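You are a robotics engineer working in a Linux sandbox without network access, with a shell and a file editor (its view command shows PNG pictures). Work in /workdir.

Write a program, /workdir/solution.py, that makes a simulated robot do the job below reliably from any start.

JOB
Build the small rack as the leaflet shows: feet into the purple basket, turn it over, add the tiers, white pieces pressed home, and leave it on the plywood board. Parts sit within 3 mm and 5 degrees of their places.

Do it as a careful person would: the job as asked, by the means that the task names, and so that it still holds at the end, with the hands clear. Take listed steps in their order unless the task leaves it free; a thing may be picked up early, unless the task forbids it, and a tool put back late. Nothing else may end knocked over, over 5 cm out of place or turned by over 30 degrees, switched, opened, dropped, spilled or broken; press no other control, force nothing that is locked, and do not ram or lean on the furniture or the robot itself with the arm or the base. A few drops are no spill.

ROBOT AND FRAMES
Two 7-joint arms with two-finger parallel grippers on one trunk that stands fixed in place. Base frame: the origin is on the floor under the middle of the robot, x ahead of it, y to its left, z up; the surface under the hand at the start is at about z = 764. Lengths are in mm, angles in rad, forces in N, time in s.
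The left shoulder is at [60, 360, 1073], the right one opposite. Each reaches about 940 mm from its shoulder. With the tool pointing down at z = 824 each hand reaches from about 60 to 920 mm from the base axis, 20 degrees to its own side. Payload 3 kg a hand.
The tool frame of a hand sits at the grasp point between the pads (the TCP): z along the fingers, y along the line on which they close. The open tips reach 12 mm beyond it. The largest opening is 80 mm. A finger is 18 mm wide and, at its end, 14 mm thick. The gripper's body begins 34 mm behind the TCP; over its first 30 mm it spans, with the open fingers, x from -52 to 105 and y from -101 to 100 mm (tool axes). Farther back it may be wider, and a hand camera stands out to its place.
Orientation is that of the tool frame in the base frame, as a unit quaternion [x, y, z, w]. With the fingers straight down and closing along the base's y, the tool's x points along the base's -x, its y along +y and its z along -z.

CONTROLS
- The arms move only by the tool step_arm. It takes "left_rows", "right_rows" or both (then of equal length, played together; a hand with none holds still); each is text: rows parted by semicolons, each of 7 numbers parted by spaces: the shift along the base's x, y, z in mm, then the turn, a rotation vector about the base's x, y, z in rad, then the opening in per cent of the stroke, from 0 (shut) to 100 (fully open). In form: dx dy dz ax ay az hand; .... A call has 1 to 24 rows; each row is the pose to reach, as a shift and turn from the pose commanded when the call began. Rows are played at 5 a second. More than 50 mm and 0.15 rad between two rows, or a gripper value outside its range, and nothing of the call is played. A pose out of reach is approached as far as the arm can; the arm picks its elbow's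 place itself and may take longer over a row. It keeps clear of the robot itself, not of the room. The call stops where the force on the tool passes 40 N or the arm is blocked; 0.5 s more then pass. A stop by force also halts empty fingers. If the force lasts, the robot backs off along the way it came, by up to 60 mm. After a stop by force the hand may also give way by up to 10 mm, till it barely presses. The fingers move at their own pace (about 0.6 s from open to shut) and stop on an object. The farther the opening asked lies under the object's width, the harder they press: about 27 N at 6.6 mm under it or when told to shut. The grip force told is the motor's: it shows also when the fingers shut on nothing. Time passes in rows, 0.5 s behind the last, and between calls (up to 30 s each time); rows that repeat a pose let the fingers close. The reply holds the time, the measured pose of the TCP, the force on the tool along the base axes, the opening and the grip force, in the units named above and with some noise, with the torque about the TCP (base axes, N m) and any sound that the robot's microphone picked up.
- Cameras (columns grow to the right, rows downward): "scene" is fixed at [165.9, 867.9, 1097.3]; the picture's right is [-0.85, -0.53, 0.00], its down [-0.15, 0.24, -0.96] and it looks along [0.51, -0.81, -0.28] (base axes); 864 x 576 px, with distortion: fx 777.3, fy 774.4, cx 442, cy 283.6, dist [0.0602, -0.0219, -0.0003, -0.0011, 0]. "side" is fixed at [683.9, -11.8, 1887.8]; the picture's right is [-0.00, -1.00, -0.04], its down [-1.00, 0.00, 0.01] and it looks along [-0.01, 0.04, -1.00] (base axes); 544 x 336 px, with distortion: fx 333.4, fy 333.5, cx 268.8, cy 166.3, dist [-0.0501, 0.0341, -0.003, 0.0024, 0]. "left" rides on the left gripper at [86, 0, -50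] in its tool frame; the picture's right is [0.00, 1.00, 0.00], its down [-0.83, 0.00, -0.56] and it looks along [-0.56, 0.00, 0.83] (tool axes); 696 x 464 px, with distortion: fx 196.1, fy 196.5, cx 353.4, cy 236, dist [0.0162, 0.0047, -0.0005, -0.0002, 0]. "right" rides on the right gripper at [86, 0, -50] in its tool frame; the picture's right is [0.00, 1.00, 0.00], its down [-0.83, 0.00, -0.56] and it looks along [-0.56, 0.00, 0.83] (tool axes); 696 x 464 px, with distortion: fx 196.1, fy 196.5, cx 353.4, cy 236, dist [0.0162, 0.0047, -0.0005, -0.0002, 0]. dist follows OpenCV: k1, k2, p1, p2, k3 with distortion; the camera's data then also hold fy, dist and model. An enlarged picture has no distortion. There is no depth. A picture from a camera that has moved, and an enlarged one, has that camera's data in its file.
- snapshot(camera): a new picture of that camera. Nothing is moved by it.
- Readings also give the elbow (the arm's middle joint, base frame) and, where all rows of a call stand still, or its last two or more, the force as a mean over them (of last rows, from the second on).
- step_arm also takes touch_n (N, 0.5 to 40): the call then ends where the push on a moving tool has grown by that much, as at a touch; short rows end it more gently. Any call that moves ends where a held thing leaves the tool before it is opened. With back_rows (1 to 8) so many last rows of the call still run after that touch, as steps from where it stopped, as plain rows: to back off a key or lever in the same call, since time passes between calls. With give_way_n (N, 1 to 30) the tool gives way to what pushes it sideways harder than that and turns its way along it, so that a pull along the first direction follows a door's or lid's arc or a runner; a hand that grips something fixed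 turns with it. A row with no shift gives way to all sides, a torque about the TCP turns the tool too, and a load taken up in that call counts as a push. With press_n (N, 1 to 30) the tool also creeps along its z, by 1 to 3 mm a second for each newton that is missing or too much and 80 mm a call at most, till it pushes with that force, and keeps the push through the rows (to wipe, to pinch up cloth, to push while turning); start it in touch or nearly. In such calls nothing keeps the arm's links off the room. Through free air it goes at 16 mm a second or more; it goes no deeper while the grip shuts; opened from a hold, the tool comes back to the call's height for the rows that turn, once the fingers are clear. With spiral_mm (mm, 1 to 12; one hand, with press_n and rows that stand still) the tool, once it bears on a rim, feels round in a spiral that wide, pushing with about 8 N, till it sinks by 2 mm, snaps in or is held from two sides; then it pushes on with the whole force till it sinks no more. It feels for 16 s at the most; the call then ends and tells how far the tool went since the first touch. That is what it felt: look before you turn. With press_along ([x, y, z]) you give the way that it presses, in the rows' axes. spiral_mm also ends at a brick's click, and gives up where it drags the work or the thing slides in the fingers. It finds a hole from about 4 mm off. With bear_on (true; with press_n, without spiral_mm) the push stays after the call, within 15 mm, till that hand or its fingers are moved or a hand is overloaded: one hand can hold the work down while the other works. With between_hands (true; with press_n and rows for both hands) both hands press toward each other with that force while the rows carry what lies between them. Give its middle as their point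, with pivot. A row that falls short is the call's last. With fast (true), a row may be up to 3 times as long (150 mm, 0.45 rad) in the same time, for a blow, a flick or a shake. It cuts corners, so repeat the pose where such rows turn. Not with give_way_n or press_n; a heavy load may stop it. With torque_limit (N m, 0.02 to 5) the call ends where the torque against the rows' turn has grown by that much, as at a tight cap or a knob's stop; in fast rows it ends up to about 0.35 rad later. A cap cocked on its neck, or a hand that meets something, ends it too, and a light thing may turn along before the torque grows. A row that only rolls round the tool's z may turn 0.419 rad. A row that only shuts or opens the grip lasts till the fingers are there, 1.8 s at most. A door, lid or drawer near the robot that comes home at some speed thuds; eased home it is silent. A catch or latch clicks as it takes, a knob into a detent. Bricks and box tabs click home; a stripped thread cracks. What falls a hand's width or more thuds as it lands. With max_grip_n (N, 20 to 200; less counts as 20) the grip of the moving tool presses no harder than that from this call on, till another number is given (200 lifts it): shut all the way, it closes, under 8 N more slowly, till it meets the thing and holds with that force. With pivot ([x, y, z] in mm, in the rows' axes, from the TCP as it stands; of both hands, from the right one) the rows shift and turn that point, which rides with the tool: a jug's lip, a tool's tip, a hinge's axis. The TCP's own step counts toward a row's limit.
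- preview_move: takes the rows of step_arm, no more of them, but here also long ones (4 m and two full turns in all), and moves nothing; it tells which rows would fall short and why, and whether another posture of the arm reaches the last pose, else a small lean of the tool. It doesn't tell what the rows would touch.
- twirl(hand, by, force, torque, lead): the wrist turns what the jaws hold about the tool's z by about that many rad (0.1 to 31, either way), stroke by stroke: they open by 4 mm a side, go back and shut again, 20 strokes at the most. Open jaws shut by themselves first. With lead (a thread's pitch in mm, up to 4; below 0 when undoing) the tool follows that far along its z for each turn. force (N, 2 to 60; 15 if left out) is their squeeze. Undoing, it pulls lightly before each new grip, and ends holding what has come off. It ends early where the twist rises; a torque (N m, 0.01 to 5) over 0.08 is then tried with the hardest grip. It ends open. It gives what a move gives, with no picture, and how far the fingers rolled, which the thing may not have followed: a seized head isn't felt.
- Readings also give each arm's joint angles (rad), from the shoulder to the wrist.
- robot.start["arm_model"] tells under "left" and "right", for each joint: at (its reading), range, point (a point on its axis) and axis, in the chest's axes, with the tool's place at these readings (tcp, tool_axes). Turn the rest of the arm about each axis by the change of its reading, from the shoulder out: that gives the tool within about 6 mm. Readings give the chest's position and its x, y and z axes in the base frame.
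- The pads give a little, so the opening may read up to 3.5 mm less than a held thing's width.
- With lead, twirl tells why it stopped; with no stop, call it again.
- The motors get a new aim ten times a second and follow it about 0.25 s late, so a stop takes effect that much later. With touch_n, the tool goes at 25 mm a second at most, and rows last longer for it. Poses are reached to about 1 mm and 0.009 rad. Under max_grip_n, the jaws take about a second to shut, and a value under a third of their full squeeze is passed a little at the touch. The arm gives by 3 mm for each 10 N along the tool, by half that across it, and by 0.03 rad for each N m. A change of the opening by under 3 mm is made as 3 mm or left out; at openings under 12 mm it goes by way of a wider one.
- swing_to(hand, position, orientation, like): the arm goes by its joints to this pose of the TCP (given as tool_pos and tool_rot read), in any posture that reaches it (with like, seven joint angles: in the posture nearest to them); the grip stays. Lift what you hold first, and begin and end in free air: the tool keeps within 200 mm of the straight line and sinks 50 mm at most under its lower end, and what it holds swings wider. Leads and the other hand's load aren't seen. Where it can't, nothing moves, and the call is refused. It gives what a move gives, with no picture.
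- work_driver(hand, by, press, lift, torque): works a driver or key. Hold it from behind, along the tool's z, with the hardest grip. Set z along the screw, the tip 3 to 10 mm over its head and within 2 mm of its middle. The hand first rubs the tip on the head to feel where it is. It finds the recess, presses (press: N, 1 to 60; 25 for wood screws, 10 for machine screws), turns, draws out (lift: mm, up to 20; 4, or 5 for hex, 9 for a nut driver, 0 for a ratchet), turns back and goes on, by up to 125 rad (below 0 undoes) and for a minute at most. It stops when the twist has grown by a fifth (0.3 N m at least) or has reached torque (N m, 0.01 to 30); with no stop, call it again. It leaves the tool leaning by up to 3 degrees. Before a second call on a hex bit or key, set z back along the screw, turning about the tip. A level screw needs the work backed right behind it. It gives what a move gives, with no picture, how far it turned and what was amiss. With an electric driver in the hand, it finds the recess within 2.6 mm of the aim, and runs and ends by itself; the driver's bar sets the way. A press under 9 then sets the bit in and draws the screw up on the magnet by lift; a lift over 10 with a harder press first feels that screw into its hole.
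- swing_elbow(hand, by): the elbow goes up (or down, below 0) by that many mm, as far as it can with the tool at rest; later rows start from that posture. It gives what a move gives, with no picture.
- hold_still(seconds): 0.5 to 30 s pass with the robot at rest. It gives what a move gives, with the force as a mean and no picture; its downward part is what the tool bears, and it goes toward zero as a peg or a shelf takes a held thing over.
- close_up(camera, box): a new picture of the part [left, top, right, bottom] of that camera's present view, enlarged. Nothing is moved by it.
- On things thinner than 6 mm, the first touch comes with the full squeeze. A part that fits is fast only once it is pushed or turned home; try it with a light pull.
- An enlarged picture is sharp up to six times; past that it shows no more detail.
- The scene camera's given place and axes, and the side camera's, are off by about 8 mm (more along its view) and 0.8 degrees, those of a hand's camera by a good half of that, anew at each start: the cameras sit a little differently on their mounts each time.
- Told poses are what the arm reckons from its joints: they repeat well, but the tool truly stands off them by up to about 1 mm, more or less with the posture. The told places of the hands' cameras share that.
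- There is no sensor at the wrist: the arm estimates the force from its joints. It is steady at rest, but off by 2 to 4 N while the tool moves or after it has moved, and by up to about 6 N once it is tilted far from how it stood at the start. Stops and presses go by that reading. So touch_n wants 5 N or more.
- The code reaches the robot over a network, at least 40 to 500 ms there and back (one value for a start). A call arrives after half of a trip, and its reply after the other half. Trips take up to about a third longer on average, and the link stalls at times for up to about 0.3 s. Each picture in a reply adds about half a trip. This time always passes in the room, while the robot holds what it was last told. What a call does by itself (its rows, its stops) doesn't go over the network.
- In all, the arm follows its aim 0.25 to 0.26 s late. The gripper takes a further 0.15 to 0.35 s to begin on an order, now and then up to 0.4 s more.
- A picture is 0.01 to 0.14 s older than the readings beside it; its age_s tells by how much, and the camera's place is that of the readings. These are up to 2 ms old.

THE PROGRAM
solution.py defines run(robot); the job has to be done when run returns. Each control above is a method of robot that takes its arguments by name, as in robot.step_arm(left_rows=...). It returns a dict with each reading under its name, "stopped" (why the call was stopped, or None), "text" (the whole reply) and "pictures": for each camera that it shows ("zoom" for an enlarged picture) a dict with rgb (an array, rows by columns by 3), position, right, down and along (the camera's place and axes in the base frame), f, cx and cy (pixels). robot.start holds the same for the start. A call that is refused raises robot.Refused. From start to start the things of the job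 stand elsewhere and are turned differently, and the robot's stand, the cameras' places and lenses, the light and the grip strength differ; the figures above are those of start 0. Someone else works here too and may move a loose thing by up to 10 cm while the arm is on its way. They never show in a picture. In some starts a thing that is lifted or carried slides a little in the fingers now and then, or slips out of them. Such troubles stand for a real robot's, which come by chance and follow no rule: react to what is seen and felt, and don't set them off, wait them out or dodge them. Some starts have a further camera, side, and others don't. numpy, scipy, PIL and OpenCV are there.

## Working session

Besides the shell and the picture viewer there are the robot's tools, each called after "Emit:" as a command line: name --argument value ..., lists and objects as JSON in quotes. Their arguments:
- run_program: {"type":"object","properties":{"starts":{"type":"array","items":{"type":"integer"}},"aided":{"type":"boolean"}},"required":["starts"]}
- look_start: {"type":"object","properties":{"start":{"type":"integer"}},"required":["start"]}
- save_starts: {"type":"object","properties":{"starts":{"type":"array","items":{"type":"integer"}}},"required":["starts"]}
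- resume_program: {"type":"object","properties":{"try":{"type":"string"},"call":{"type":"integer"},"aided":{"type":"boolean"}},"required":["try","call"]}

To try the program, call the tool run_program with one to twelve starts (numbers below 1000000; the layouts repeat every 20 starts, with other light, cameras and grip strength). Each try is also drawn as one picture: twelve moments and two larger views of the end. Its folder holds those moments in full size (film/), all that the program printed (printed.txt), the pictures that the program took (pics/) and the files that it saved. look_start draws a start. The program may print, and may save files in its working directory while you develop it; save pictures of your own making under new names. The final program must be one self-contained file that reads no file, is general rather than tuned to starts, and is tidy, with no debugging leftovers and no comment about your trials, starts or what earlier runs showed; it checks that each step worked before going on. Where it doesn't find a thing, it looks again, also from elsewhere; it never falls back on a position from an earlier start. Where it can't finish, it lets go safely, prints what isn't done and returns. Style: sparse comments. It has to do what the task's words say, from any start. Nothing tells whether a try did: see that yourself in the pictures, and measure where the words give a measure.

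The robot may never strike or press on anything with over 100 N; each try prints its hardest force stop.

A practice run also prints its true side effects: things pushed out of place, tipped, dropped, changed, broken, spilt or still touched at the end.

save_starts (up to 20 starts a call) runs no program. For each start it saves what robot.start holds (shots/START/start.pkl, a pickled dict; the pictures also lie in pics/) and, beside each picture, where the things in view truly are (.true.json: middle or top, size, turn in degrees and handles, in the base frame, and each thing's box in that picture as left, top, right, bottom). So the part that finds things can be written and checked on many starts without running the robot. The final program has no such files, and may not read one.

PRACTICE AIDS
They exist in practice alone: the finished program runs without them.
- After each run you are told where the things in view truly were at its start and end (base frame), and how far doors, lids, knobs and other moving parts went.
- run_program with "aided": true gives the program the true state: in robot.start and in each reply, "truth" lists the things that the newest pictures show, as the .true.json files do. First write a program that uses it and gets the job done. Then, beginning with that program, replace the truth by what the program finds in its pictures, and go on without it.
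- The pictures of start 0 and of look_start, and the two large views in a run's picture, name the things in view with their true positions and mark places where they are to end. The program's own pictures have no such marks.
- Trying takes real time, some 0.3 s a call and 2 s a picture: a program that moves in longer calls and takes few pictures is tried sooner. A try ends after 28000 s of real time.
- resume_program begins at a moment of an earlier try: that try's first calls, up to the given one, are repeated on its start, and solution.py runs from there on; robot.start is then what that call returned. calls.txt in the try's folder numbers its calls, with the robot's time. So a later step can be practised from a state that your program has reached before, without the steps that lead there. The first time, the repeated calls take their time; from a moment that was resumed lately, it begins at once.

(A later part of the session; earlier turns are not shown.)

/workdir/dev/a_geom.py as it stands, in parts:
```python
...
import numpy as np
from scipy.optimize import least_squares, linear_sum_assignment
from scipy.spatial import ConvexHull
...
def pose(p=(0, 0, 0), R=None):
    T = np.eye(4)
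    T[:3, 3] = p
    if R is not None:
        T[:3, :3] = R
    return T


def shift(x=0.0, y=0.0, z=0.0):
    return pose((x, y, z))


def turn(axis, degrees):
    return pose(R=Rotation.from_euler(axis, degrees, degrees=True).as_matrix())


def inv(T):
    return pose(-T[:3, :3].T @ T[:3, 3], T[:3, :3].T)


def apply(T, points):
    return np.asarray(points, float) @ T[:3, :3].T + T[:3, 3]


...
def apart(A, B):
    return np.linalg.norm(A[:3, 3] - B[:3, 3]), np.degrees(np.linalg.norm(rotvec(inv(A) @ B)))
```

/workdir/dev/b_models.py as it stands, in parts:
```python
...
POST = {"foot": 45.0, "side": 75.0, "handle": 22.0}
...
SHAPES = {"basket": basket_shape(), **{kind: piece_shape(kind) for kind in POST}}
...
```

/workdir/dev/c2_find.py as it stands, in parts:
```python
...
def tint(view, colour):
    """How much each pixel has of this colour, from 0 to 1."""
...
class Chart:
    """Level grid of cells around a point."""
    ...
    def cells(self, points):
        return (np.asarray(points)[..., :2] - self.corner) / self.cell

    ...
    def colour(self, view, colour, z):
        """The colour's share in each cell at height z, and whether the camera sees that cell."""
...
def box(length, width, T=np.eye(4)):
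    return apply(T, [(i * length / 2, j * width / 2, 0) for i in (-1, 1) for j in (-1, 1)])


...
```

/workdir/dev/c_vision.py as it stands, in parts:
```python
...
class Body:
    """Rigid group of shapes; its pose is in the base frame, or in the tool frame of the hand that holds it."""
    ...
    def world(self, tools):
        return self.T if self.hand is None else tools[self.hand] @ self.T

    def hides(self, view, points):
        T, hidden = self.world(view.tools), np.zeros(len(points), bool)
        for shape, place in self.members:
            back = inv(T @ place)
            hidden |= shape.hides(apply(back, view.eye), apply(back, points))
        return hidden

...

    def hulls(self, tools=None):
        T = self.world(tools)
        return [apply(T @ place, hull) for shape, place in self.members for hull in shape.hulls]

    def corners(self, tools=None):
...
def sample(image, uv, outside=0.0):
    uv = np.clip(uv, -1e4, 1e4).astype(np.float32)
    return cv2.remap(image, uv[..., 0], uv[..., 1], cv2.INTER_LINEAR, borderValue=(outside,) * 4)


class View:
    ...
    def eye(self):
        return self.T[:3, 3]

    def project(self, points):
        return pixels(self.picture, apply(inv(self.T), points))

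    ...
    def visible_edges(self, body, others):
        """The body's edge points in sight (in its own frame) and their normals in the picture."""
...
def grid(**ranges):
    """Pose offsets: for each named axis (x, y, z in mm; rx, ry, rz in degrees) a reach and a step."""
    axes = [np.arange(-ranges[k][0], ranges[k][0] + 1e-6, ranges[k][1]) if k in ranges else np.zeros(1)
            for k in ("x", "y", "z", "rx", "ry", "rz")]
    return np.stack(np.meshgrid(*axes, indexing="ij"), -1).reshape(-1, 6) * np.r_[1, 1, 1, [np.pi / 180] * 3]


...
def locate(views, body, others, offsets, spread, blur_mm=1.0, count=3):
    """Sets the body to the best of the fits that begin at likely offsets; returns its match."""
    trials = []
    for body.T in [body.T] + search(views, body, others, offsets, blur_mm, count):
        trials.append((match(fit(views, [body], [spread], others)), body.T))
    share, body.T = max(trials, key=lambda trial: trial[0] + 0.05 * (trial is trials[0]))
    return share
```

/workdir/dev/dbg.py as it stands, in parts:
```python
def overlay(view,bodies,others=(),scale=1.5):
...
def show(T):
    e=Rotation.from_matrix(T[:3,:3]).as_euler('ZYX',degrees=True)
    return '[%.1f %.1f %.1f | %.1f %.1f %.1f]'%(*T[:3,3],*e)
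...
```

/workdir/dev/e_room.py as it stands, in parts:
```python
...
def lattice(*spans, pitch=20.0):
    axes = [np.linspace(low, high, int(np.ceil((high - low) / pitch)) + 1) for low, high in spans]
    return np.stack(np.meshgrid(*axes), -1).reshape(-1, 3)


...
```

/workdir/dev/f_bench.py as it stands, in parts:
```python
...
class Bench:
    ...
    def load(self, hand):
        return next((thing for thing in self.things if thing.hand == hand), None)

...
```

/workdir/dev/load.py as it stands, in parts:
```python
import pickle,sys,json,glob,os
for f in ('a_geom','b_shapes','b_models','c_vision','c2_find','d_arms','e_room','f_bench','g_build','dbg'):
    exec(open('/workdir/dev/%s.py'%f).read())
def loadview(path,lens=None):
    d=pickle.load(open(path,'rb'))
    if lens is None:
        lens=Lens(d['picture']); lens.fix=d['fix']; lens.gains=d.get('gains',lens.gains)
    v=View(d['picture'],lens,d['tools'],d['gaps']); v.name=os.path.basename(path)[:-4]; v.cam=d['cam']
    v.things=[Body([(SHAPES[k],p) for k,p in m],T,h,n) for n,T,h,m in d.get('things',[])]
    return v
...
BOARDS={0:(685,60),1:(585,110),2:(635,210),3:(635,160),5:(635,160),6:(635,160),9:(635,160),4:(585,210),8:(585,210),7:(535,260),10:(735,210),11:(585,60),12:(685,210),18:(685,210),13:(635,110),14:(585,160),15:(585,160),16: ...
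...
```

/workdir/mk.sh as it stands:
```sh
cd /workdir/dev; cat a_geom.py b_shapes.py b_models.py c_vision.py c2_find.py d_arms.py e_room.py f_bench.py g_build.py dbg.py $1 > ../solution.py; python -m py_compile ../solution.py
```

Emit:
run_program --starts '[1,2,13]'

```text
start 1: the program ran to its end; ended at 259 s after 148 calls; force stops 1, the hardest at 40 N; side effects: mr high2 is still touched; picture: runs/013_start1/film.png
truly, at the start (base frame, mm): plywood board top [585.0, 110.0, 772.0], turned -90.0 degrees; purple basket middle [605.0, 110.0, 795.0], turned -90.0 degrees; small pink basket middle [497.0, 385.0, 795.0], turned -90.0 degrees; small blue basket middle [497.0, -165.0, 795.0], turned -90.0 degrees; small foot panel middle [665.0, 285.0, 801.0], turned -90.0 degrees; small foot panel middle [665.0, -65.0, 801.0], turned -90.0 degrees; small side panel middle [665.0, 405.0, 821.0], turned -90.0 degrees; small side panel middle [665.0, -185.0, 821.0], turned -90.0 degrees; small side panel middle [665.0, 465.0, 821.0], turned -90.0 degrees; small side panel middle [665.0, -245.0, 821.0], turned -90.0 degrees; arched handle middle [665.0, 345.0, 800.0], turned -90.0 degrees; arched handle middle [665.0, -125.0, 800.0], turned -90.0 degrees; rack parts board middle [585.0, 110.0, 774.0], turned -90.0 degrees; rack leaflet middle [889.0, 122.0, 897.0], turned -90.0 degrees
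truly, at the end (base frame, mm): plywood board top [585.0, 110.0, 772.0], turned -90.0 degrees; purple basket middle [605.0, 110.0, 795.0], turned -90.0 degrees; small pink basket middle [497.0, 385.0, 795.0], turned -90.0 degrees; small blue basket middle [497.0, -165.0, 795.0], turned -90.0 degrees; small foot panel middle [627.0, 234.0, 779.0], turned -103.0 degrees; small foot panel middle [621.0, 4.0, 792.0], turned -104.0 degrees; small side panel middle [665.0, 396.0, 822.0], turned -90.0 degrees; small side panel middle [665.0, -185.0, 821.0], turned -90.0 degrees; small side panel middle [686.0, 469.0, 791.0], turned 177.0 degrees; small side panel middle [656.0, -204.0, 832.0], turned -90.0 degrees; arched handle middle [665.0, 345.0, 800.0], turned -90.0 degrees; arched handle middle [665.0, -125.0, 800.0], turned -90.0 degrees; rack parts board middle [585.0, 110.0, 774.0], turned -90.0 degrees; rack leaflet middle [889.0, 122.0, 897.0], turned -90.0 degrees; rubber mallet middle [810.0, -400.0, 793.0], turned 6.0 degrees; tape measure middle [1070.0, -125.0, 797.0], turned -60.0 degrees
truly, parts that move: right tool box catch turns from 0 (shut) to 100 (open) degrees: 0 at the start, 0 to 0 on the way, 0 at the end

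start 2: the program ran to its end; ended at 313 s after 167 calls; force stops 0; side effects: none; picture: runs/013_start2/film.png
truly, at the start (base frame, mm): plywood board top [635.0, 210.0, 772.0], turned -90.0 degrees; purple basket middle [655.0, 210.0, 795.0], turned -90.0 degrees; small pink basket middle [547.0, 485.0, 795.0], turned -90.0 degrees; small blue basket middle [547.0, -65.0, 795.0], turned -90.0 degrees; small foot panel middle [715.0, 385.0, 801.0], turned -90.0 degrees; small foot panel middle [715.0, 35.0, 801.0], turned -90.0 degrees; small side panel middle [715.0, 505.0, 821.0], turned -90.0 degrees; small side panel middle [715.0, -85.0, 821.0], turned -90.0 degrees; small side panel middle [715.0, 565.0, 821.0], turned -90.0 degrees; small side panel middle [715.0, -145.0, 821.0], turned -90.0 degrees; arched handle middle [715.0, 445.0, 800.0], turned -90.0 degrees; arched handle middle [715.0, -25.0, 800.0], turned -90.0 degrees; rack parts board middle [635.0, 210.0, 774.0], turned -90.0 degrees; rack leaflet middle [963.0, 148.0, 897.0], turned -92.0 degrees
truly, at the end (base frame, mm): plywood board top [635.0, 210.0, 772.0], turned -90.0 degrees; purple basket middle [655.0, 210.0, 795.0], turned -90.0 degrees; small pink basket middle [547.0, 485.0, 795.0], turned -90.0 degrees; small blue basket middle [547.0, -65.0, 795.0], turned -90.0 degrees; small foot panel middle [716.0, 385.0, 801.0], turned -90.0 degrees; small foot panel middle [715.0, 36.0, 801.0], turned -90.0 degrees; small side panel middle [714.0, 460.0, 815.0], turned -90.0 degrees; small side panel middle [688.0, 11.0, 816.0], turned -83.0 degrees; small side panel middle [714.0, 556.0, 832.0], turned -90.0 degrees; small side panel middle [715.0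, -145.0, 821.0], turned -90.0 degrees; arched handle middle [715.0, 441.0, 801.0], turned -90.0 degrees; arched handle middle [722.0, -52.0, 791.0], turned 87.0 degrees; rack parts board middle [635.0, 210.0, 774.0], turned -90.0 degrees; rack leaflet middle [963.0, 148.0, 897.0], turned -92.0 degrees
truly, parts that move: right tool box catch turns from 0 (shut) to 100 (open) degrees: 0 at the start, 0 to 0 on the way, 0 at the end

start 13: the program ran to its end; ended at 296 s after 171 calls; force stops 0; side effects: none; picture: runs/013_start13/film.png
truly, at the start (base frame, mm): plywood board top [635.0, 110.0, 772.0], turned -90.0 degrees; purple basket middle [655.0, 110.0, 795.0], turned -90.0 degrees; small pink basket middle [547.0, 385.0, 795.0], turned -90.0 degrees; small blue basket middle [547.0, -165.0, 795.0], turned -90.0 degrees; small foot panel middle [715.0, 285.0, 801.0], turned -90.0 degrees; small foot panel middle [715.0, -65.0, 801.0], turned -90.0 degrees; small side panel middle [715.0, 405.0, 821.0], turned -90.0 degrees; small side panel middle [715.0, -185.0, 821.0], turned -90.0 degrees; small side panel middle [715.0, 465.0, 821.0], turned -90.0 degrees; small side panel middle [715.0, -245.0, 821.0], turned -90.0 degrees; arched handle middle [715.0, 345.0, 800.0], turned -90.0 degrees; arched handle middle [715.0, -125.0, 800.0], turned -90.0 degrees; rack parts board middle [635.0, 110.0, 774.0], turned -90.0 degrees
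truly, at the end (base frame, mm): plywood board top [635.0, 110.0, 772.0], turned -90.0 degrees; purple basket middle [655.0, 110.0, 795.0], turned -90.0 degrees; small pink basket middle [545.0, 385.0, 795.0], turned -92.0 degrees; small blue basket middle [547.0, -165.0, 795.0], turned -90.0 degrees; small foot panel middle [700.0, 226.0, 779.0], turned -77.0 degrees; small foot panel middle [687.0, -6.0, 784.0], turned -2.0 degrees; small side panel middle [685.0, 255.0, 801.0], turned 67.0 degrees; small side panel middle [715.0, -216.0, 815.0], turned -90.0 degrees; small side panel middle [664.0, 282.0, 790.0], turned -7.0 degrees; small side panel middle [715.0, -255.0, 822.0], turned -90.0 degrees; arched handle middle [680.0, 201.0, 809.0], turned 100.0 degrees; arched handle middle [715.0, -125.0, 800.0], turned -90.0 degrees; rack parts board middle [635.0, 110.0, 774.0], turned -90.0 degrees; rack leaflet middle [928.0, 64.0, 897.0], turned -90.0 degrees
truly, parts that move: right tool box catch turns from 0 (shut) to 100 (open) degrees: 0 at the start, 0 to 0 on the way, 0 at the end
```

```bash
cd /workdir/runs; for s in 1 2 13; do grep -E '^(DROPPED|skip|peer)' 013_start$s/log.txt | cut -c1-100; done; cat > /workdir/dev/sheet.py <<'E'
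import pickle,sys,cv2,numpy as np
out,cols,scale=sys.argv[1],int(sys.argv[2]),float(sys.argv[3]); ims=[]
for p in sys.argv[4:]:
    im=pickle.load(open(p,'rb'))['picture']['rgb'][...,::-1].copy(); im=cv2.resize(im,(int(696*scale),int(464*scale)),interpolation=cv2.INTER_AREA)
    cv2.putText(im,'/'.join(p.split('/')[-2:])[4:-4],(4,14),0,0.45,(0,255,255),1); ims.append(im)
while len(ims)%cols: ims.append(ims[0]*0)
cv2.imwrite(out,np.vstack([np.hstack(ims[i:i+cols]) for i in range(0,len(ims),cols)]))
E
fs=""; for s in 1 2 13; do for n in $(grep DROPPED 013_start$s/log.txt | awk '{print $NF}'); do fs="$fs $(ls 013_start$s/v$(printf %03d $((n+2)))_*.pkl)"; done; done; python /workdir/dev/sheet.py /workdir/tmp/m.png 4 0.6 $fs
```

```text
DROPPED foot [604.7 195.3 837.8 | -0.2 -0.0 -0.2] 28
DROPPED foot [605.0 25.3 845.8 | -0.1 -0.2 -0.3] 33
DROPPED side [633.7 325.3 893.0 | 0.0 -0.0 0.0] 38
DROPPED side [638.1 -122.6 892.3 | -0.0 0.1 -0.1] 43
skip the side part is not where it was
skip stopped in row 1 (right hand): the force on the tool passed its limit at 40 N (the readings are
DROPPED handle [640.8 285.8 856.3 | -0.0 0.1 -0.1] 50
skip stopped in row 5 (right hand): the force on the tool changed by as much as was asked; the comma
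DROPPED foot [666.8 314.1 846.6 | 0.2 -0.0 -0.1] 28
DROPPED foot [698.3 58.4 822.3 | 0.1 0.0 -0.3] 33
DROPPED side [700.2 499.3 893.7 | -179.9 -0.2 0.1] 38
DROPPED side [654.4 124.5 894.0 | -0.0 0.3 -0.4] 43
DROPPED side [684.6 402.8 871.1 | 0.2 0.2 0.0] 48
DROPPED side [700.3 -80.5 841.4 | 0.0 -0.0 -0.1] 53
skip the handle part is not where it was
DROPPED handle [679.3 65.0 878.6 | -0.0 0.2 0.4] 59
DROPPED foot [655.4 195.7 845.0 | 0.1 0.2 0.1] 28
DROPPED foot [655.4 25.7 838.6 | -0.1 0.0 -0.2] 33
DROPPED side [656.0 195.8 893.3 | 0.4 0.0 -0.0] 38
DROPPED side [705.7 -152.2 855.0 | -0.0 0.2 -0.2] 43
DROPPED side [656.3 195.9 893.8 | 0.3 -0.2 0.1] 48
skip the side part is not where it was
DROPPED handle [655.3 195.0 923.1 | 0.5 -0.0 -0.4] 54
DROPPED handle [678.9 -35.7 878.2 | -0.6 0.2 -1.1] 59
```

View /workdir/tmp/m.png

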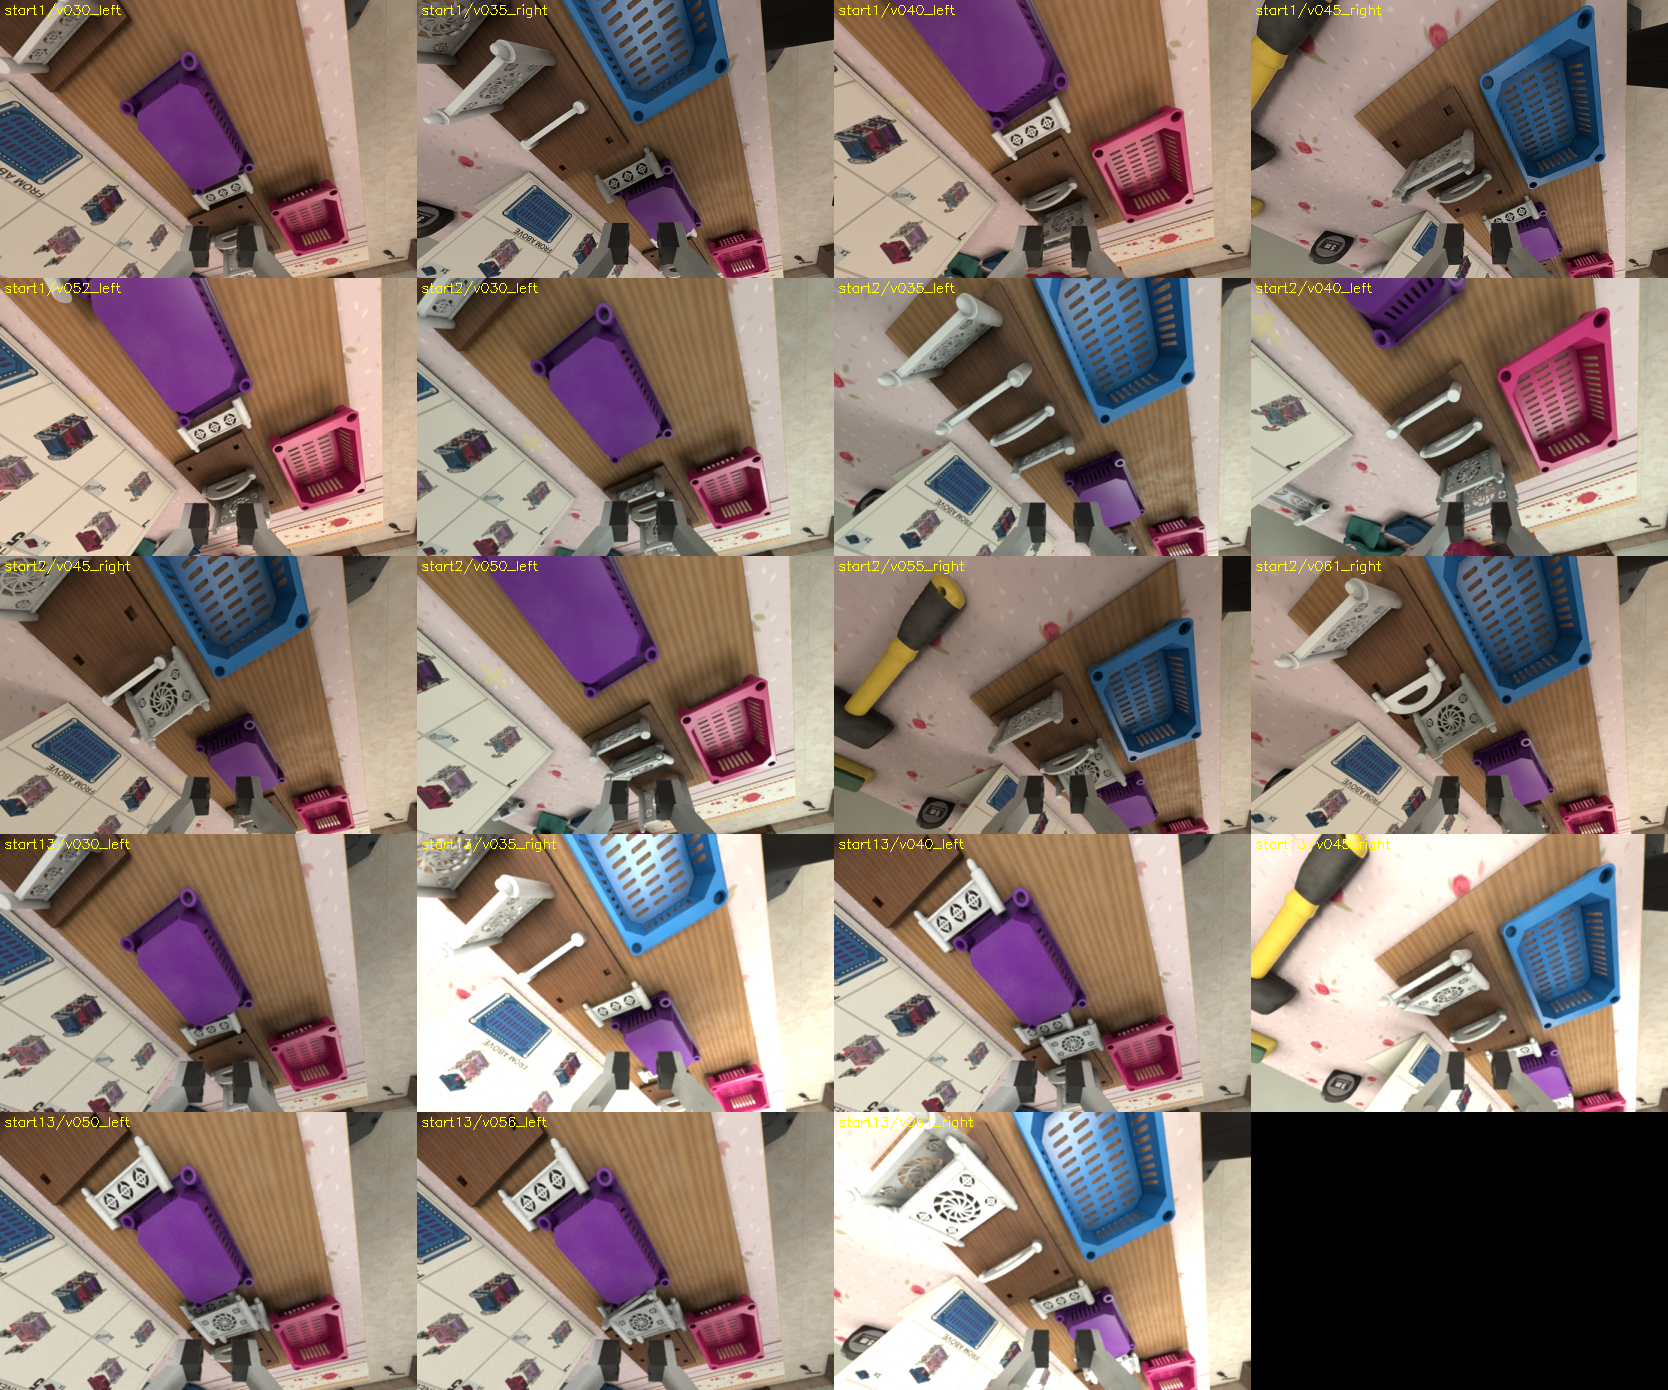

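```bash
cd /workdir; python - <<'E'
import pickle,json
s=pickle.load(open('shots/0/start.pkl','rb'))
print(s.keys())
for k,v in s['arm_model']['right'].items(): print(k,v)
print(s['right_joint angles'],s['right_tool_pos'])
t=json.load(open('shots/0/pics/000_scene.true.json')) if __import__('os').path.exists('shots/0/pics/000_scene.true.json') else None
import glob
for f in glob.glob('shots/0/**/*.true.json',recursive=True)[:1]:
    for x in json.load(open(f)):
        if 'board' in str(x) or 'foot' in str(x): print(x)
E
grep -l -r "preview" runs/*/calls.txt | head -3; grep -h -A3 "out of reach" runs/012_start29/log.txt | head -2 | cut -c150-600
```

```text
dict_keys(['stopped', 'text', 't', 'left_tool_pos', 'left_tool_rot', 'left_contact_force', 'left_moment', 'left_finger_gap', 'left_gripper_force', 'left_joint angles', 'left_elbow', 'right_tool_pos', 'right_tool_rot', 'right_contact_force', 'right_moment', 'right_finger_gap', 'right_gripper_force', 'right_joint angles', 'right_elbow', 'chest position', 'chest axes', 'pictures', 'arm_model'])
at [0.01763, -0.07819, 0.03805, 2.14553, 0.00384, 1.07338, 0.05515]
range [[-2.86234, 2.86234], [-1.72788, 1.72788], [-2.86234, 2.86234], [0.10472, 3.03687], [-2.86234, 2.86234], [-0.57596, 3.12414], [-3.64774, 2.07694]]
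point [[60.0, -360.0, 0.0], [60.0, -360.0, 0.0], [35.3, -360.4, 315.0], [117.5, -355.8, 321.5], [493.8, -335.2, 211.1], [493.8, -335.2, 211.1], [581.8, -330.5, 104.1]]
axis [[0.0, 0.0, 1.0], [-0.0177, 0.9998, 0.0], [-0.078, -0.0014, 0.997], [-0.0556, 0.9985, -0.003], [0.8779, 0.0474, -0.4764], [-0.0538, 0.9986, 0.0003], [0.0007, 0.0004, -1.0]]
slides [False, False, False, False, False, False, False]
tcp [581.8, -330.4, 4.1]
tool_axes [[-1.0, 0.0014, -0.0007], [0.0014, 1.0, 0.0004], [0.0007, 0.0004, -1.0]]
[0.017, -0.079, 0.038, 2.145, 0.003, 1.073, 0.056] [581.9, -330.5, 1077.3]
runs/007_start0/calls.txt
 ['right hand out of reach, approached as far as the arm can: row 13 (row 13: joint 1 at its end (1 is at the shoulder); short by 41.0 mm and 0.0 rad)']
```

```bash
cd /workdir; cat > tmp/t1.py <<'E'
exec(open('/workdir/dev/load.py').read())
import glob
ims=[]
for run,ns in (('013_start2',(43,59)),('013_start1',(38,43))):
    n=int(run.split('start')[1]); x,y=BOARDS[n%20]
    for k in ns:
        v=loadview(glob.glob('runs/%s/v%03d_*.pkl'%(run,k))[0])
        c=Chart((x,y+(265 if v.cam=='left' else -265)),(200,200),0.8)
        im=sample(v.picture['rgb'].astype(np.float32),v.project(np.dstack([c.xy,np.full(c.shape,784.)])))[...,::-1].astype(np.uint8).copy()
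        for s in (1,-1):
            cv2.polylines(im,[np.round(c.cells(np.array([(x+80+i*75,y+s*265+j*120) for i,j in ((-1,-1),(-1,1),(1,1),(1,-1))]))).astype(np.int32)],True,(0,255,0),1)
        ims.append(im)
cv2.imwrite('tmp/m.png',np.vstack([np.hstack(ims[:2]),np.hstack(ims[2:])]))
E
python tmp/t1.py
```

```text
(no output)
```

View /workdir/tmp/m.png

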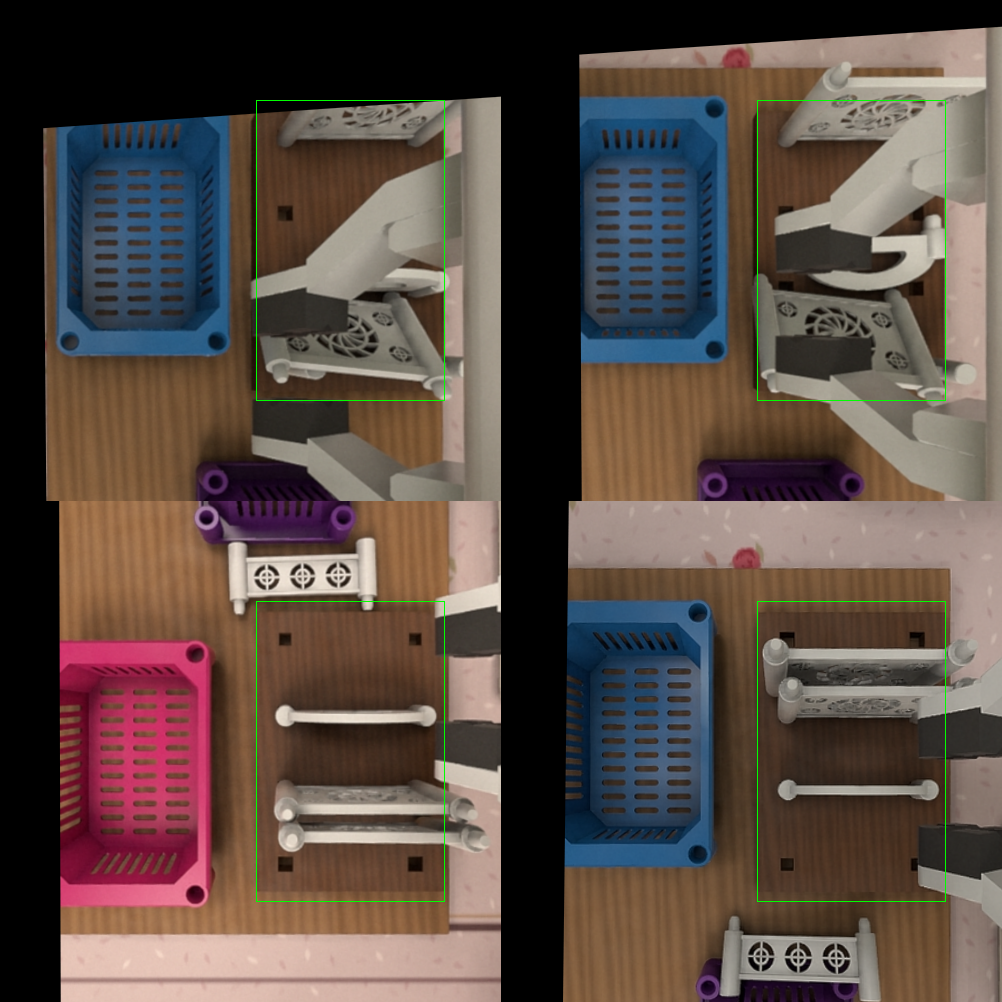

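```bash
cd /workdir/dev && cat > c3_fallen.py <<'E'


# ---------------------------------------------------------------- finding things in any attitude

FREE = (5, 5, 5, 5, 5, 5)


def silhouette(view, hulls):
    image = np.zeros(view.rgb.shape[:2], np.uint8)
    for hull in hulls:
        ahead = hull[apply(inv(view.T), hull)[:, 2] > 5]
        if len(ahead) > 2:
            cv2.fillConvexPoly(image, cv2.convexHull(np.clip(view.project(ahead), -9e3, 9e3).astype(np.int32)), 1)
    return image


def evidence(view, colour, known, board):
    """For each pixel, how much it speaks for (1) or against (-1) a further thing of this colour."""
    def covered(hulls):
        return cv2.dilate(silhouette(view, hulls), np.ones((5, 5), np.uint8)) > 0

    share = tint(view, colour)
    hiding = covered([hull for body in known for hull in body.hulls(view.tools)])
    explained = np.zeros(share.shape, bool)
    if colour == "white":
        white = [hull for body in known for hull in body.hulls(view.tools, pieces_only=True)]
        tiles = apply(board, lattice((-390, 390), (-135, 135), (0, 0), pitch=60))
        explained = covered(white) | (silhouette(view, [box(61, 61, pose(p, board[:3, :3])) for p in tiles]) == 0)
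    votes = share * np.where(explained, 0.2, 1) - (1 - share) * np.where(hiding, 0.4, 1)
    return np.float32(votes * ~covered([hull for hand in view.hands for hull in hand.hulls()]))


def filling(shape, count):
    """Points spread through the shape."""
    corners = np.vstack(shape.hulls)
    points = lattice(*zip(corners.min(0), corners.max(0)), pitch=3)
    points = points[shape.contains(points)]
    return points[np.random.default_rng(0).choice(len(points), count)]


def likely_poses(views, shape, colour, known, board, near, reach, count):
    """Distinct poses near this point in which the shape fills what shows that colour from all sides."""
    cell, low = 4.0, np.r_[near[:2] - reach, board[2, 3] - 12]
    top = max([board[2, 3] + 100] + [body.corners(views[0].tools)[:, 2].max() for body in known if not body.hand]) + 110
    size = np.ceil(np.r_[2 * reach, 2 * reach, top - low[2]] / cell).astype(int)
    volume = np.zeros(size, np.float32)
    plane = low + cell * np.stack(np.meshgrid(np.arange(size[0]), np.arange(size[1]), [0], indexing="ij"), -1)[:, :, 0]
    for view in views:
        votes = evidence(view, colour, known, board)
        for k in range(1, size[2]):
            volume[:, :, k] += sample(votes, view.project(plane + (0, 0, k * cell))) / len(views)
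    volume[:, :, 0] = -1
    points = filling(shape, 150)
    middle = points.mean(0)

    def score(field, centres, turns):
        at = (points - middle) @ turns.as_matrix().transpose(0, 2, 1) + centres[:, None]
        index = np.clip(np.round((at - low) / cell).astype(int), 0, size - 1)
        return field[tuple(np.moveaxis(index, -1, 0))].mean(1)

    rng, soft = np.random.default_rng(0), gaussian_filter(volume, 1.3)
    broad = gaussian_filter(np.maximum(volume, 0) ** 2, 4).ravel()
    weights = np.float64(broad) ** 3 + 1e-30
    centres = low + cell * np.c_[np.unravel_index(rng.choice(len(broad), 20000, p=weights / weights.sum()), size)]
    turns = Rotation.random(len(centres), random_state=0)
    keep = np.argsort(-score(soft, centres, turns))[:150]
    centres, turns = centres[keep], turns[keep]
    for stride in np.geomspace(9, 1, 16):
        steps = rng.normal(size=(len(keep), 24, 6)) * stride * np.r_[1, 1, 1, [0.03] * 3] * (np.arange(24) > 0)[:, None]
        centres = (centres[:, None] + steps[..., :3]).reshape(-1, 3)
        turns = Rotation.from_rotvec(steps[..., 3:].reshape(-1, 3)) * turns[np.arange(len(keep)).repeat(24)]
        scores = score(soft if stride > 4 else volume, centres, turns)
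        best = scores.reshape(-1, 24).argmax(1) + 24 * np.arange(len(keep))
        centres, turns, scores = centres[best], turns[best], scores[best]
    poses = []
    for k in np.argsort(-scores):
        T = pose(centres[k], turns[k].as_matrix()) @ shift(*-middle)
        if len(poses) < count and scores[k] > 0 and not any(alike(T, other, 14, 18) for other in poses):
            poses.append(T)
            SCORES.append(scores[k])
    return poses


def alike(A, B, distance, angle):
    """Whether two poses of a part differ by no more than this, a half turn aside."""
    return any(np.all(np.less(apart(A @ T, B), (distance, angle))) for T in (np.eye(4), turn("z", 180)))
SCORES=[]
E
python - <<'E'
s=open('a_geom.py').read()
s=s.replace("from scipy.optimize","from scipy.ndimage import gaussian_filter\nfrom scipy.optimize")
open('a_geom.py','w').write(s)
s=open('b_shapes.py').read()
s=s.replace('''    def hides(self''','''    def contains(self, points, skin=0.0):
        return np.any([(points @ planes[:, :3].T + planes[:, 3]).max(1) < skin for planes in self.solids], 0)

    def hides(self''')
open('b_shapes.py','w').write(s)
s=open('c_vision.py').read()
s=s.replace('''    def hulls(self, tools=None):
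        T = self.world(tools)
        return [apply(T @ place, hull) for shape, place in self.members for hull in shape.hulls]
''','''    def hulls(self, tools=None, pieces_only=False):
        T = self.world(tools)
        return [apply(T @ place, hull) for shape, place in self.members for hull in shape.hulls
                if not (pieces_only and shape is SHAPES["basket"])]
''')
open('c_vision.py','w').write(s)
s=open('load.py').read()
s=s.replace("'c2_find',","'c2_find','c3_fallen',")
open('load.py','w').write(s)
E
sed -i 's/c2_find.py/c2_find.py c3_fallen.py/' ../mk.sh
cat > ../tmp/t2.py <<'E'
exec(open('/workdir/dev/load.py').read())
import glob,re
def LOG(*a): pass
ims=[]
for run in sys.argv[1:]:
    n=int(run.split('start')[1]); board=pickle.load(open('runs/%s/board.pkl'%run,'rb'))['board']; extra=[]
    for l in open('runs/%s/log.txt'%run):
        if not l.startswith('DROPPED'): continue
        w=l.replace('[',' ').split(); kind=w[1]; near=np.array(w[2:5],float); k=int(w[-1])
        views=[loadview(glob.glob('runs/%s/v%03d_*.pkl'%(run,k+i))[0]) for i in range(4)]
        known=views[0].things+extra; t=time.time(); SCORES.clear()
        poses=likely_poses(views,SHAPES[kind],'white',known,board,near,220,5); t1=time.time()-t
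        res=[]
        for T in poses:
            b=Body(SHAPES[kind],T,name=kind)
            sh=locate(views,b,known,grid(x=(4,2),y=(4,2),z=(4,2),rx=(6,6),ry=(3,3),rz=(3,3)),FREE,2.0,1); res.append((sh,b))
        sh,b=max(res,key=lambda r:r[0]) if res else (0,None)
        print(run[4:],k,kind,np.round(SCORES,2),np.round([r[0] for r in res],2),b and show(b.T),b and apply(b.T,[0,0,(POST[kind]-(0 if kind=='side' else 11))/2]).round(),'t %.1f %.1f'%(t1,time.time()-t))
        if b:
            extra.append(b); v=max(views,key=lambda v:len(v.visible_edges(b,known)[0]))
            im=overlay(v,[b],known,2.0); c=(v.project(b.corners().mean(0))*2).astype(int); im=cv2.getRectSubPix(im,(400,400),(float(c[0]),float(c[1]))); ims.append(cv2.resize(im,(330,330),interpolation=cv2.INTER_AREA))
while len(ims)%5: ims.append(ims[0]*0)
cv2.imwrite('tmp/m.png',np.vstack([np.hstack(ims[i:i+5]) for i in range(0,len(ims),5)]))
E
cd ..; python tmp/t2.py 013_start1 013_start2 013_start13
```

```text
start1 28 foot [0.98 0.97 0.97 0.97 0.96] [0.69 0.89 0.58 0.69 0.89] [627.5 251.2 780.2 | -1.7 0.1 91.2] [627. 234. 780.] t 0.7 2.0
start1 33 foot [0.95 0.95 0.93 0.93 0.92] [0.94 0.63 0.94 0.75 0.6 ] [622.3 -11.2 785.9 | 178.3 6.2 64.8] [622.   4. 793.] t 0.7 1.9
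start1 38 side [0.44 0.42 0.4  0.4  0.39] [0.83 0.82 0.48 0.41 0.39] [667.1 430.5 795.3 | 0.4 0.1 15.8] [667. 420. 831.] t 0.7 2.1
start1 43 side [0.52 0.52 0.51 0.5  0.49] [0.87 0.88 0.58 0.85 0.67] [656.3 -203.4 795.2 | -179.7 -0.0 0.3] [ 656. -203.  833.] t 0.7 2.1
start1 50 handle [0.75 0.75 0.75 0.75 0.75] [0.33 0.37 0.29 0.29 0.36] [640.8 514.3 803.5 | -88.6 -4.9 -163.0] [642. 514. 798.] t 0.7 1.8
start2 28 foot [0.71 0.71 0.65 0.56 0.55] [0.87 0.64 0.53 0.48 0.62] [715.1 384.8 783.9 | 179.9 -0.1 0.7] [715. 385. 801.] t 0.6 1.8
start2 33 foot [0.78 0.77 0.63 0.53 0.45] [0.91 0.63 0.55 0.47 0.43] [714.5 35.0 784.2 | 179.6 -0.2 -0.2] [715.  35. 801.] t 0.7 1.9
start2 38 side [0.6  0.59 0.59 0.58 0.57] [0.84 0.64 0.47 0.53 0.47] [713.5 555.9 794.6 | -179.9 -0.2 0.1] [714. 556. 832.] t 0.6 2.1
start2 43 side [0.5  0.49 0.48 0.48 0.48] [0.49 0.51 0.45 0.43 0.5 ] [667.9 18.5 785.8 | 168.7 -43.9 9.1] [694.  19. 812.] t 0.7 2.1
start2 48 side [0.66 0.64 0.64 0.63 0.62] [0.9  0.5  0.65 0.52 0.39] [712.6 491.4 794.3 | -179.8 -0.3 -56.0] [713. 460. 815.] t 0.7 2.2
start2 53 side [0.68 0.66 0.63 0.55 0.55] [0.58 0.87 0.48 0.5  0.52] [714.4 -144.5 784.6 | -179.9 0.0 0.1] [ 714. -144.  822.] t 0.7 2.1
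start2 59 handle [0.74 0.7  0.68 0.68 0.68] [0.52 0.53 0.44 0.39 0.35] [698.3 -8.5 770.6 | -173.1 -1.1 -5.1] [698.  -9. 776.] t 0.7 1.8
start13 28 foot [0.94 0.94 0.93 0.93 0.93] [0.84 0.67 0.53 0.67 0.86] [702.4 243.3 779.9 | 171.9 0.0 -90.4] [700. 226. 780.] t 0.7 1.9
start13 33 foot [0.95 0.95 0.94 0.94 0.94] [0.48 0.64 0.45 0.57 0.59] [687.7 13.5 787.2 | -2.1 4.7 93.6] [687.  -3. 786.] t 0.7 1.9
start13 38 side [0.97 0.95 0.95 0.95 0.94] [0.45 0.79 0.6  0.5  0.51] [660.7 245.1 789.9 | 174.2 3.3 90.5] [664. 282. 790.] t 0.7 2.2
start13 43 side [0.7  0.7  0.69 0.66 0.66] [0.5  0.39 0.41 0.44 0.35] [714.4 -197.4 780.3 | 166.7 -3.5 -29.3] [ 712. -216.  813.] t 0.7 2.1
start13 48 side [0.53 0.51 0.51 0.49 0.47] [0.48 0.45 0.49 0.47 0.44] [710.5 289.7 824.0 | 22.2 37.3 110.9] [716. 254. 813.] t 0.7 2.0
start13 54 handle [0.62 0.6  0.59 0.58 0.57] [0.41 0.55 0.45 0.47 0.64] [678.9 198.3 824.6 | -170.3 2.9 173.8] [679. 199. 819.] t 0.7 1.8
start13 59 handle [0.65 0.58 0.54 0.52 0.52] [0.84 0.41 0.53 0.38 0.37] [715.4 -124.6 784.7 | -0.0 -0.4 -0.4] [ 715. -125.  790.] t 0.6 1.8
```

View /workdir/tmp/m.png

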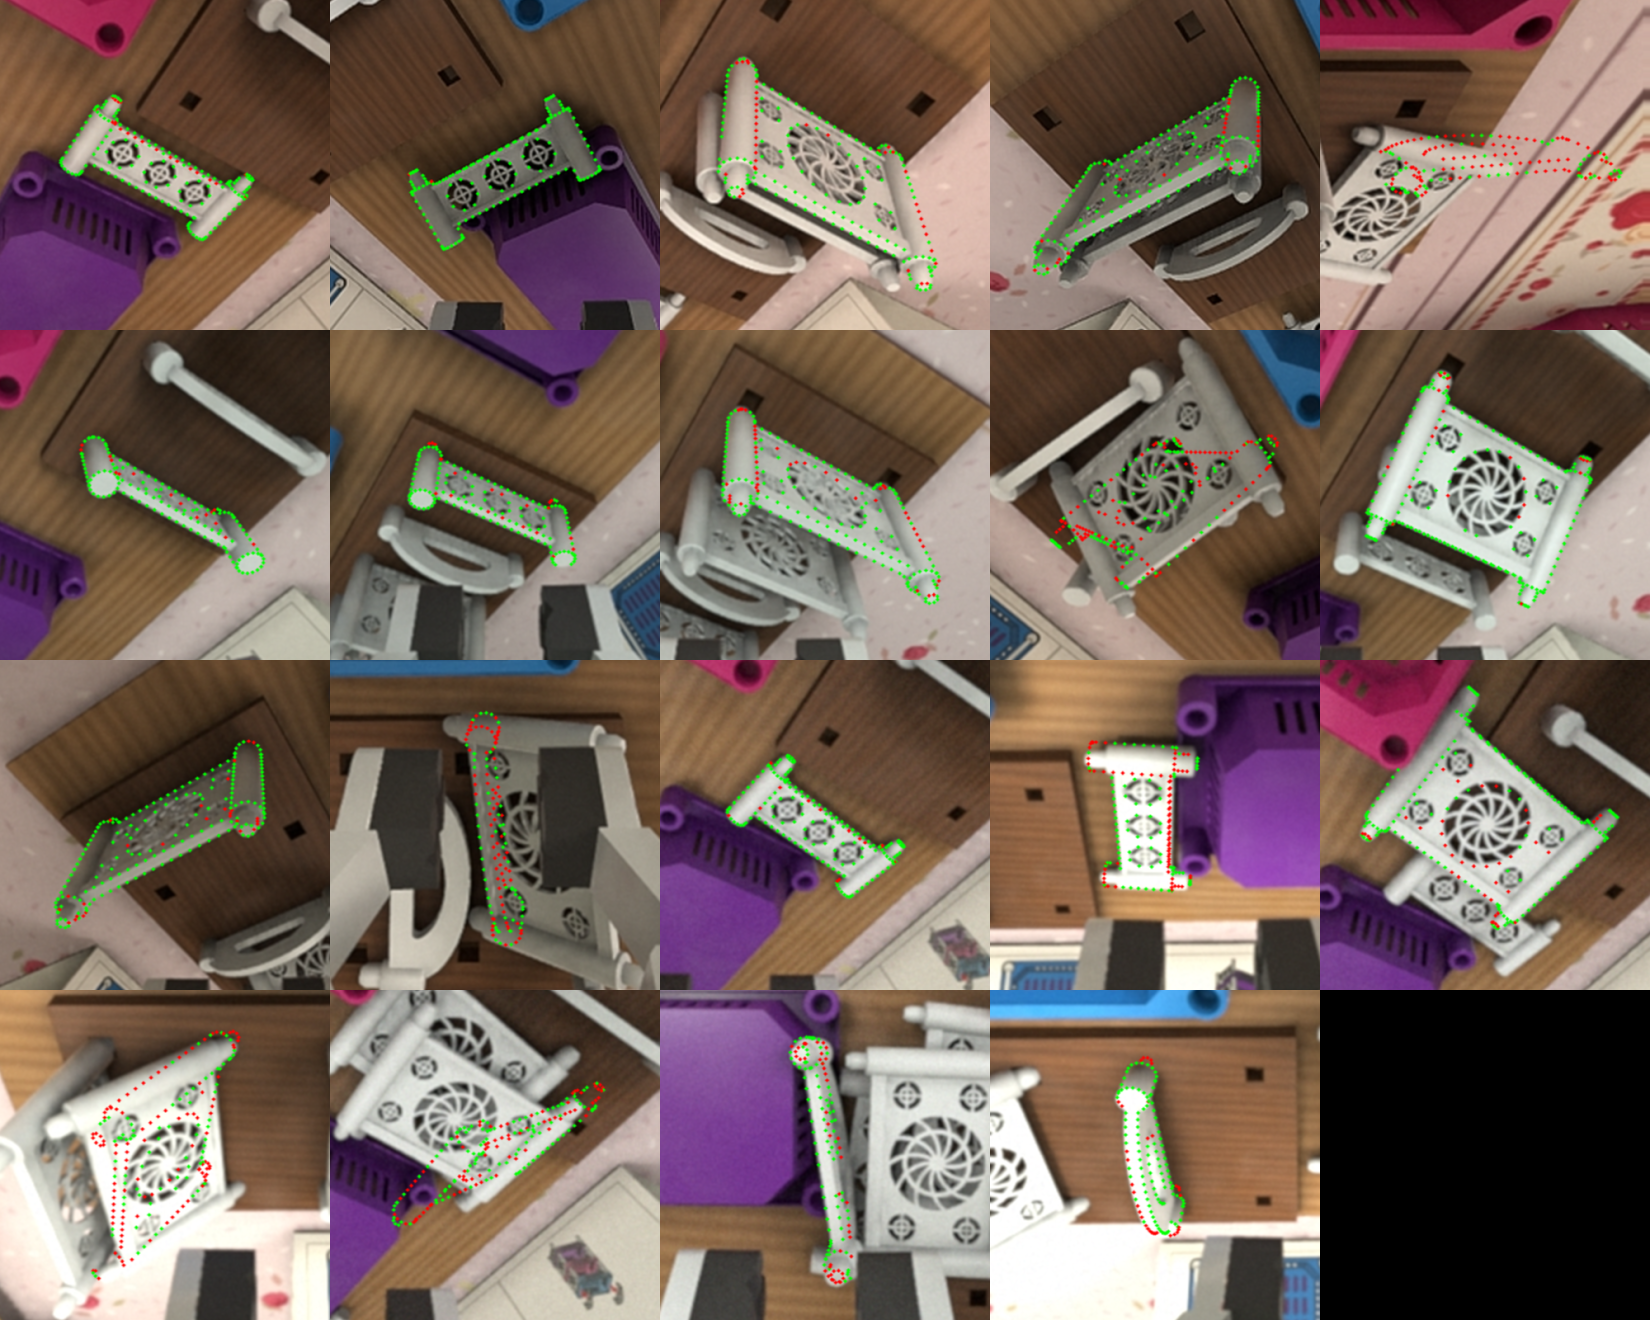

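```bash
cd /workdir; python - <<'E'
import pickle,json
s=pickle.load(open('shots/0/start.pkl','rb'))
for k in ('at','range','axis'): print(k,s['arm_model']['left'][k])
E
grep -n preview runs/007_start0/calls.txt | head -3 | cut -c1-200; grep -rh -i -A2 "preview\|would" runs/007_start0/printed.txt runs/007_start0/log.txt 2>/dev/null | head -12 | cut -c1-400; grep -n -B1 -A3 preview dev/exp*.py | head -20
```

```text
at [0.30543, 0.011, 0.07487, 2.08026, -0.00087, 1.05016, 0.38101]
range [[-2.86234, 2.86234], [-1.72788, 1.72788], [-2.86234, 2.86234], [0.10472, 3.03687], [-2.86234, 2.86234], [-0.57596, 3.12414], [-3.64774, 2.07694]]
axis [[0.0, 0.0, -1.0], [0.3006, 0.9537, 0.0], [-0.0104, 0.0033, -0.9999], [0.3711, 0.9286, -0.0008], [-0.8056, 0.3223, 0.4972], [0.3715, 0.9284, 0.0], [-0.0003, 0.0002, 1.0]]
78:78 128.8 s preview_move
left hand would fall short: row 2 (row 2: the arm is stretched; short by 223.0 mm and 0.0 rad; no clear posture reaches the last pose from here)
side held [-0.7 0.4 68.1 | 179.9 -0.2 180.0] 0.8780487804878049 rack [606.7 51.5 844.3 | 90.6 -0.1 0.1] 0.6885245901639344
   #19 t152 l p[606.2, 136.2, 911.8] e[ 1.9 -0.9 10.3] a[-0.4 -0.4  0.3] F[0.8, 1.0, 19.3] M[-0.2  0.2  0.2] gap5.2 st503 q[ 0.3  0.3  0.1  2.1 -0.   0.7  0.4] ['heard: snap']
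dev/exp3.py-48-        r=a.note(robot.swing_to(hand=h,position=[450,SIDE[h]*400,1100],orientation=[0,1,0,0],like=[0,-.5,0,2.5,0,1.1,0])); a.aim[h]=a.tool(h); print(r[h+'_joint angles'],r['t']-t,r['text'][-200:])
dev/exp3.py:49:    print(robot.preview_move(left_rows='100 0 0 0 0 0 50;600 0 0 0 0 0 50')['text'])
dev/exp3.py-50-    rack=Body([(SHAPES['basket'],np.eye(4))]+[(SHAPES['foot'],shift(85*e,0,-27)@turn('x',180)@turn('z',-90)) for e in(1,-1)],shift(607,51,844)@turn('z',90.6))
dev/exp3.py-51-    for h,y,e in (('left',355,1),('right',-235,-1)):
dev/exp3.py-52-        place=shift(85*e,0,0)@turn('z',-90)
```

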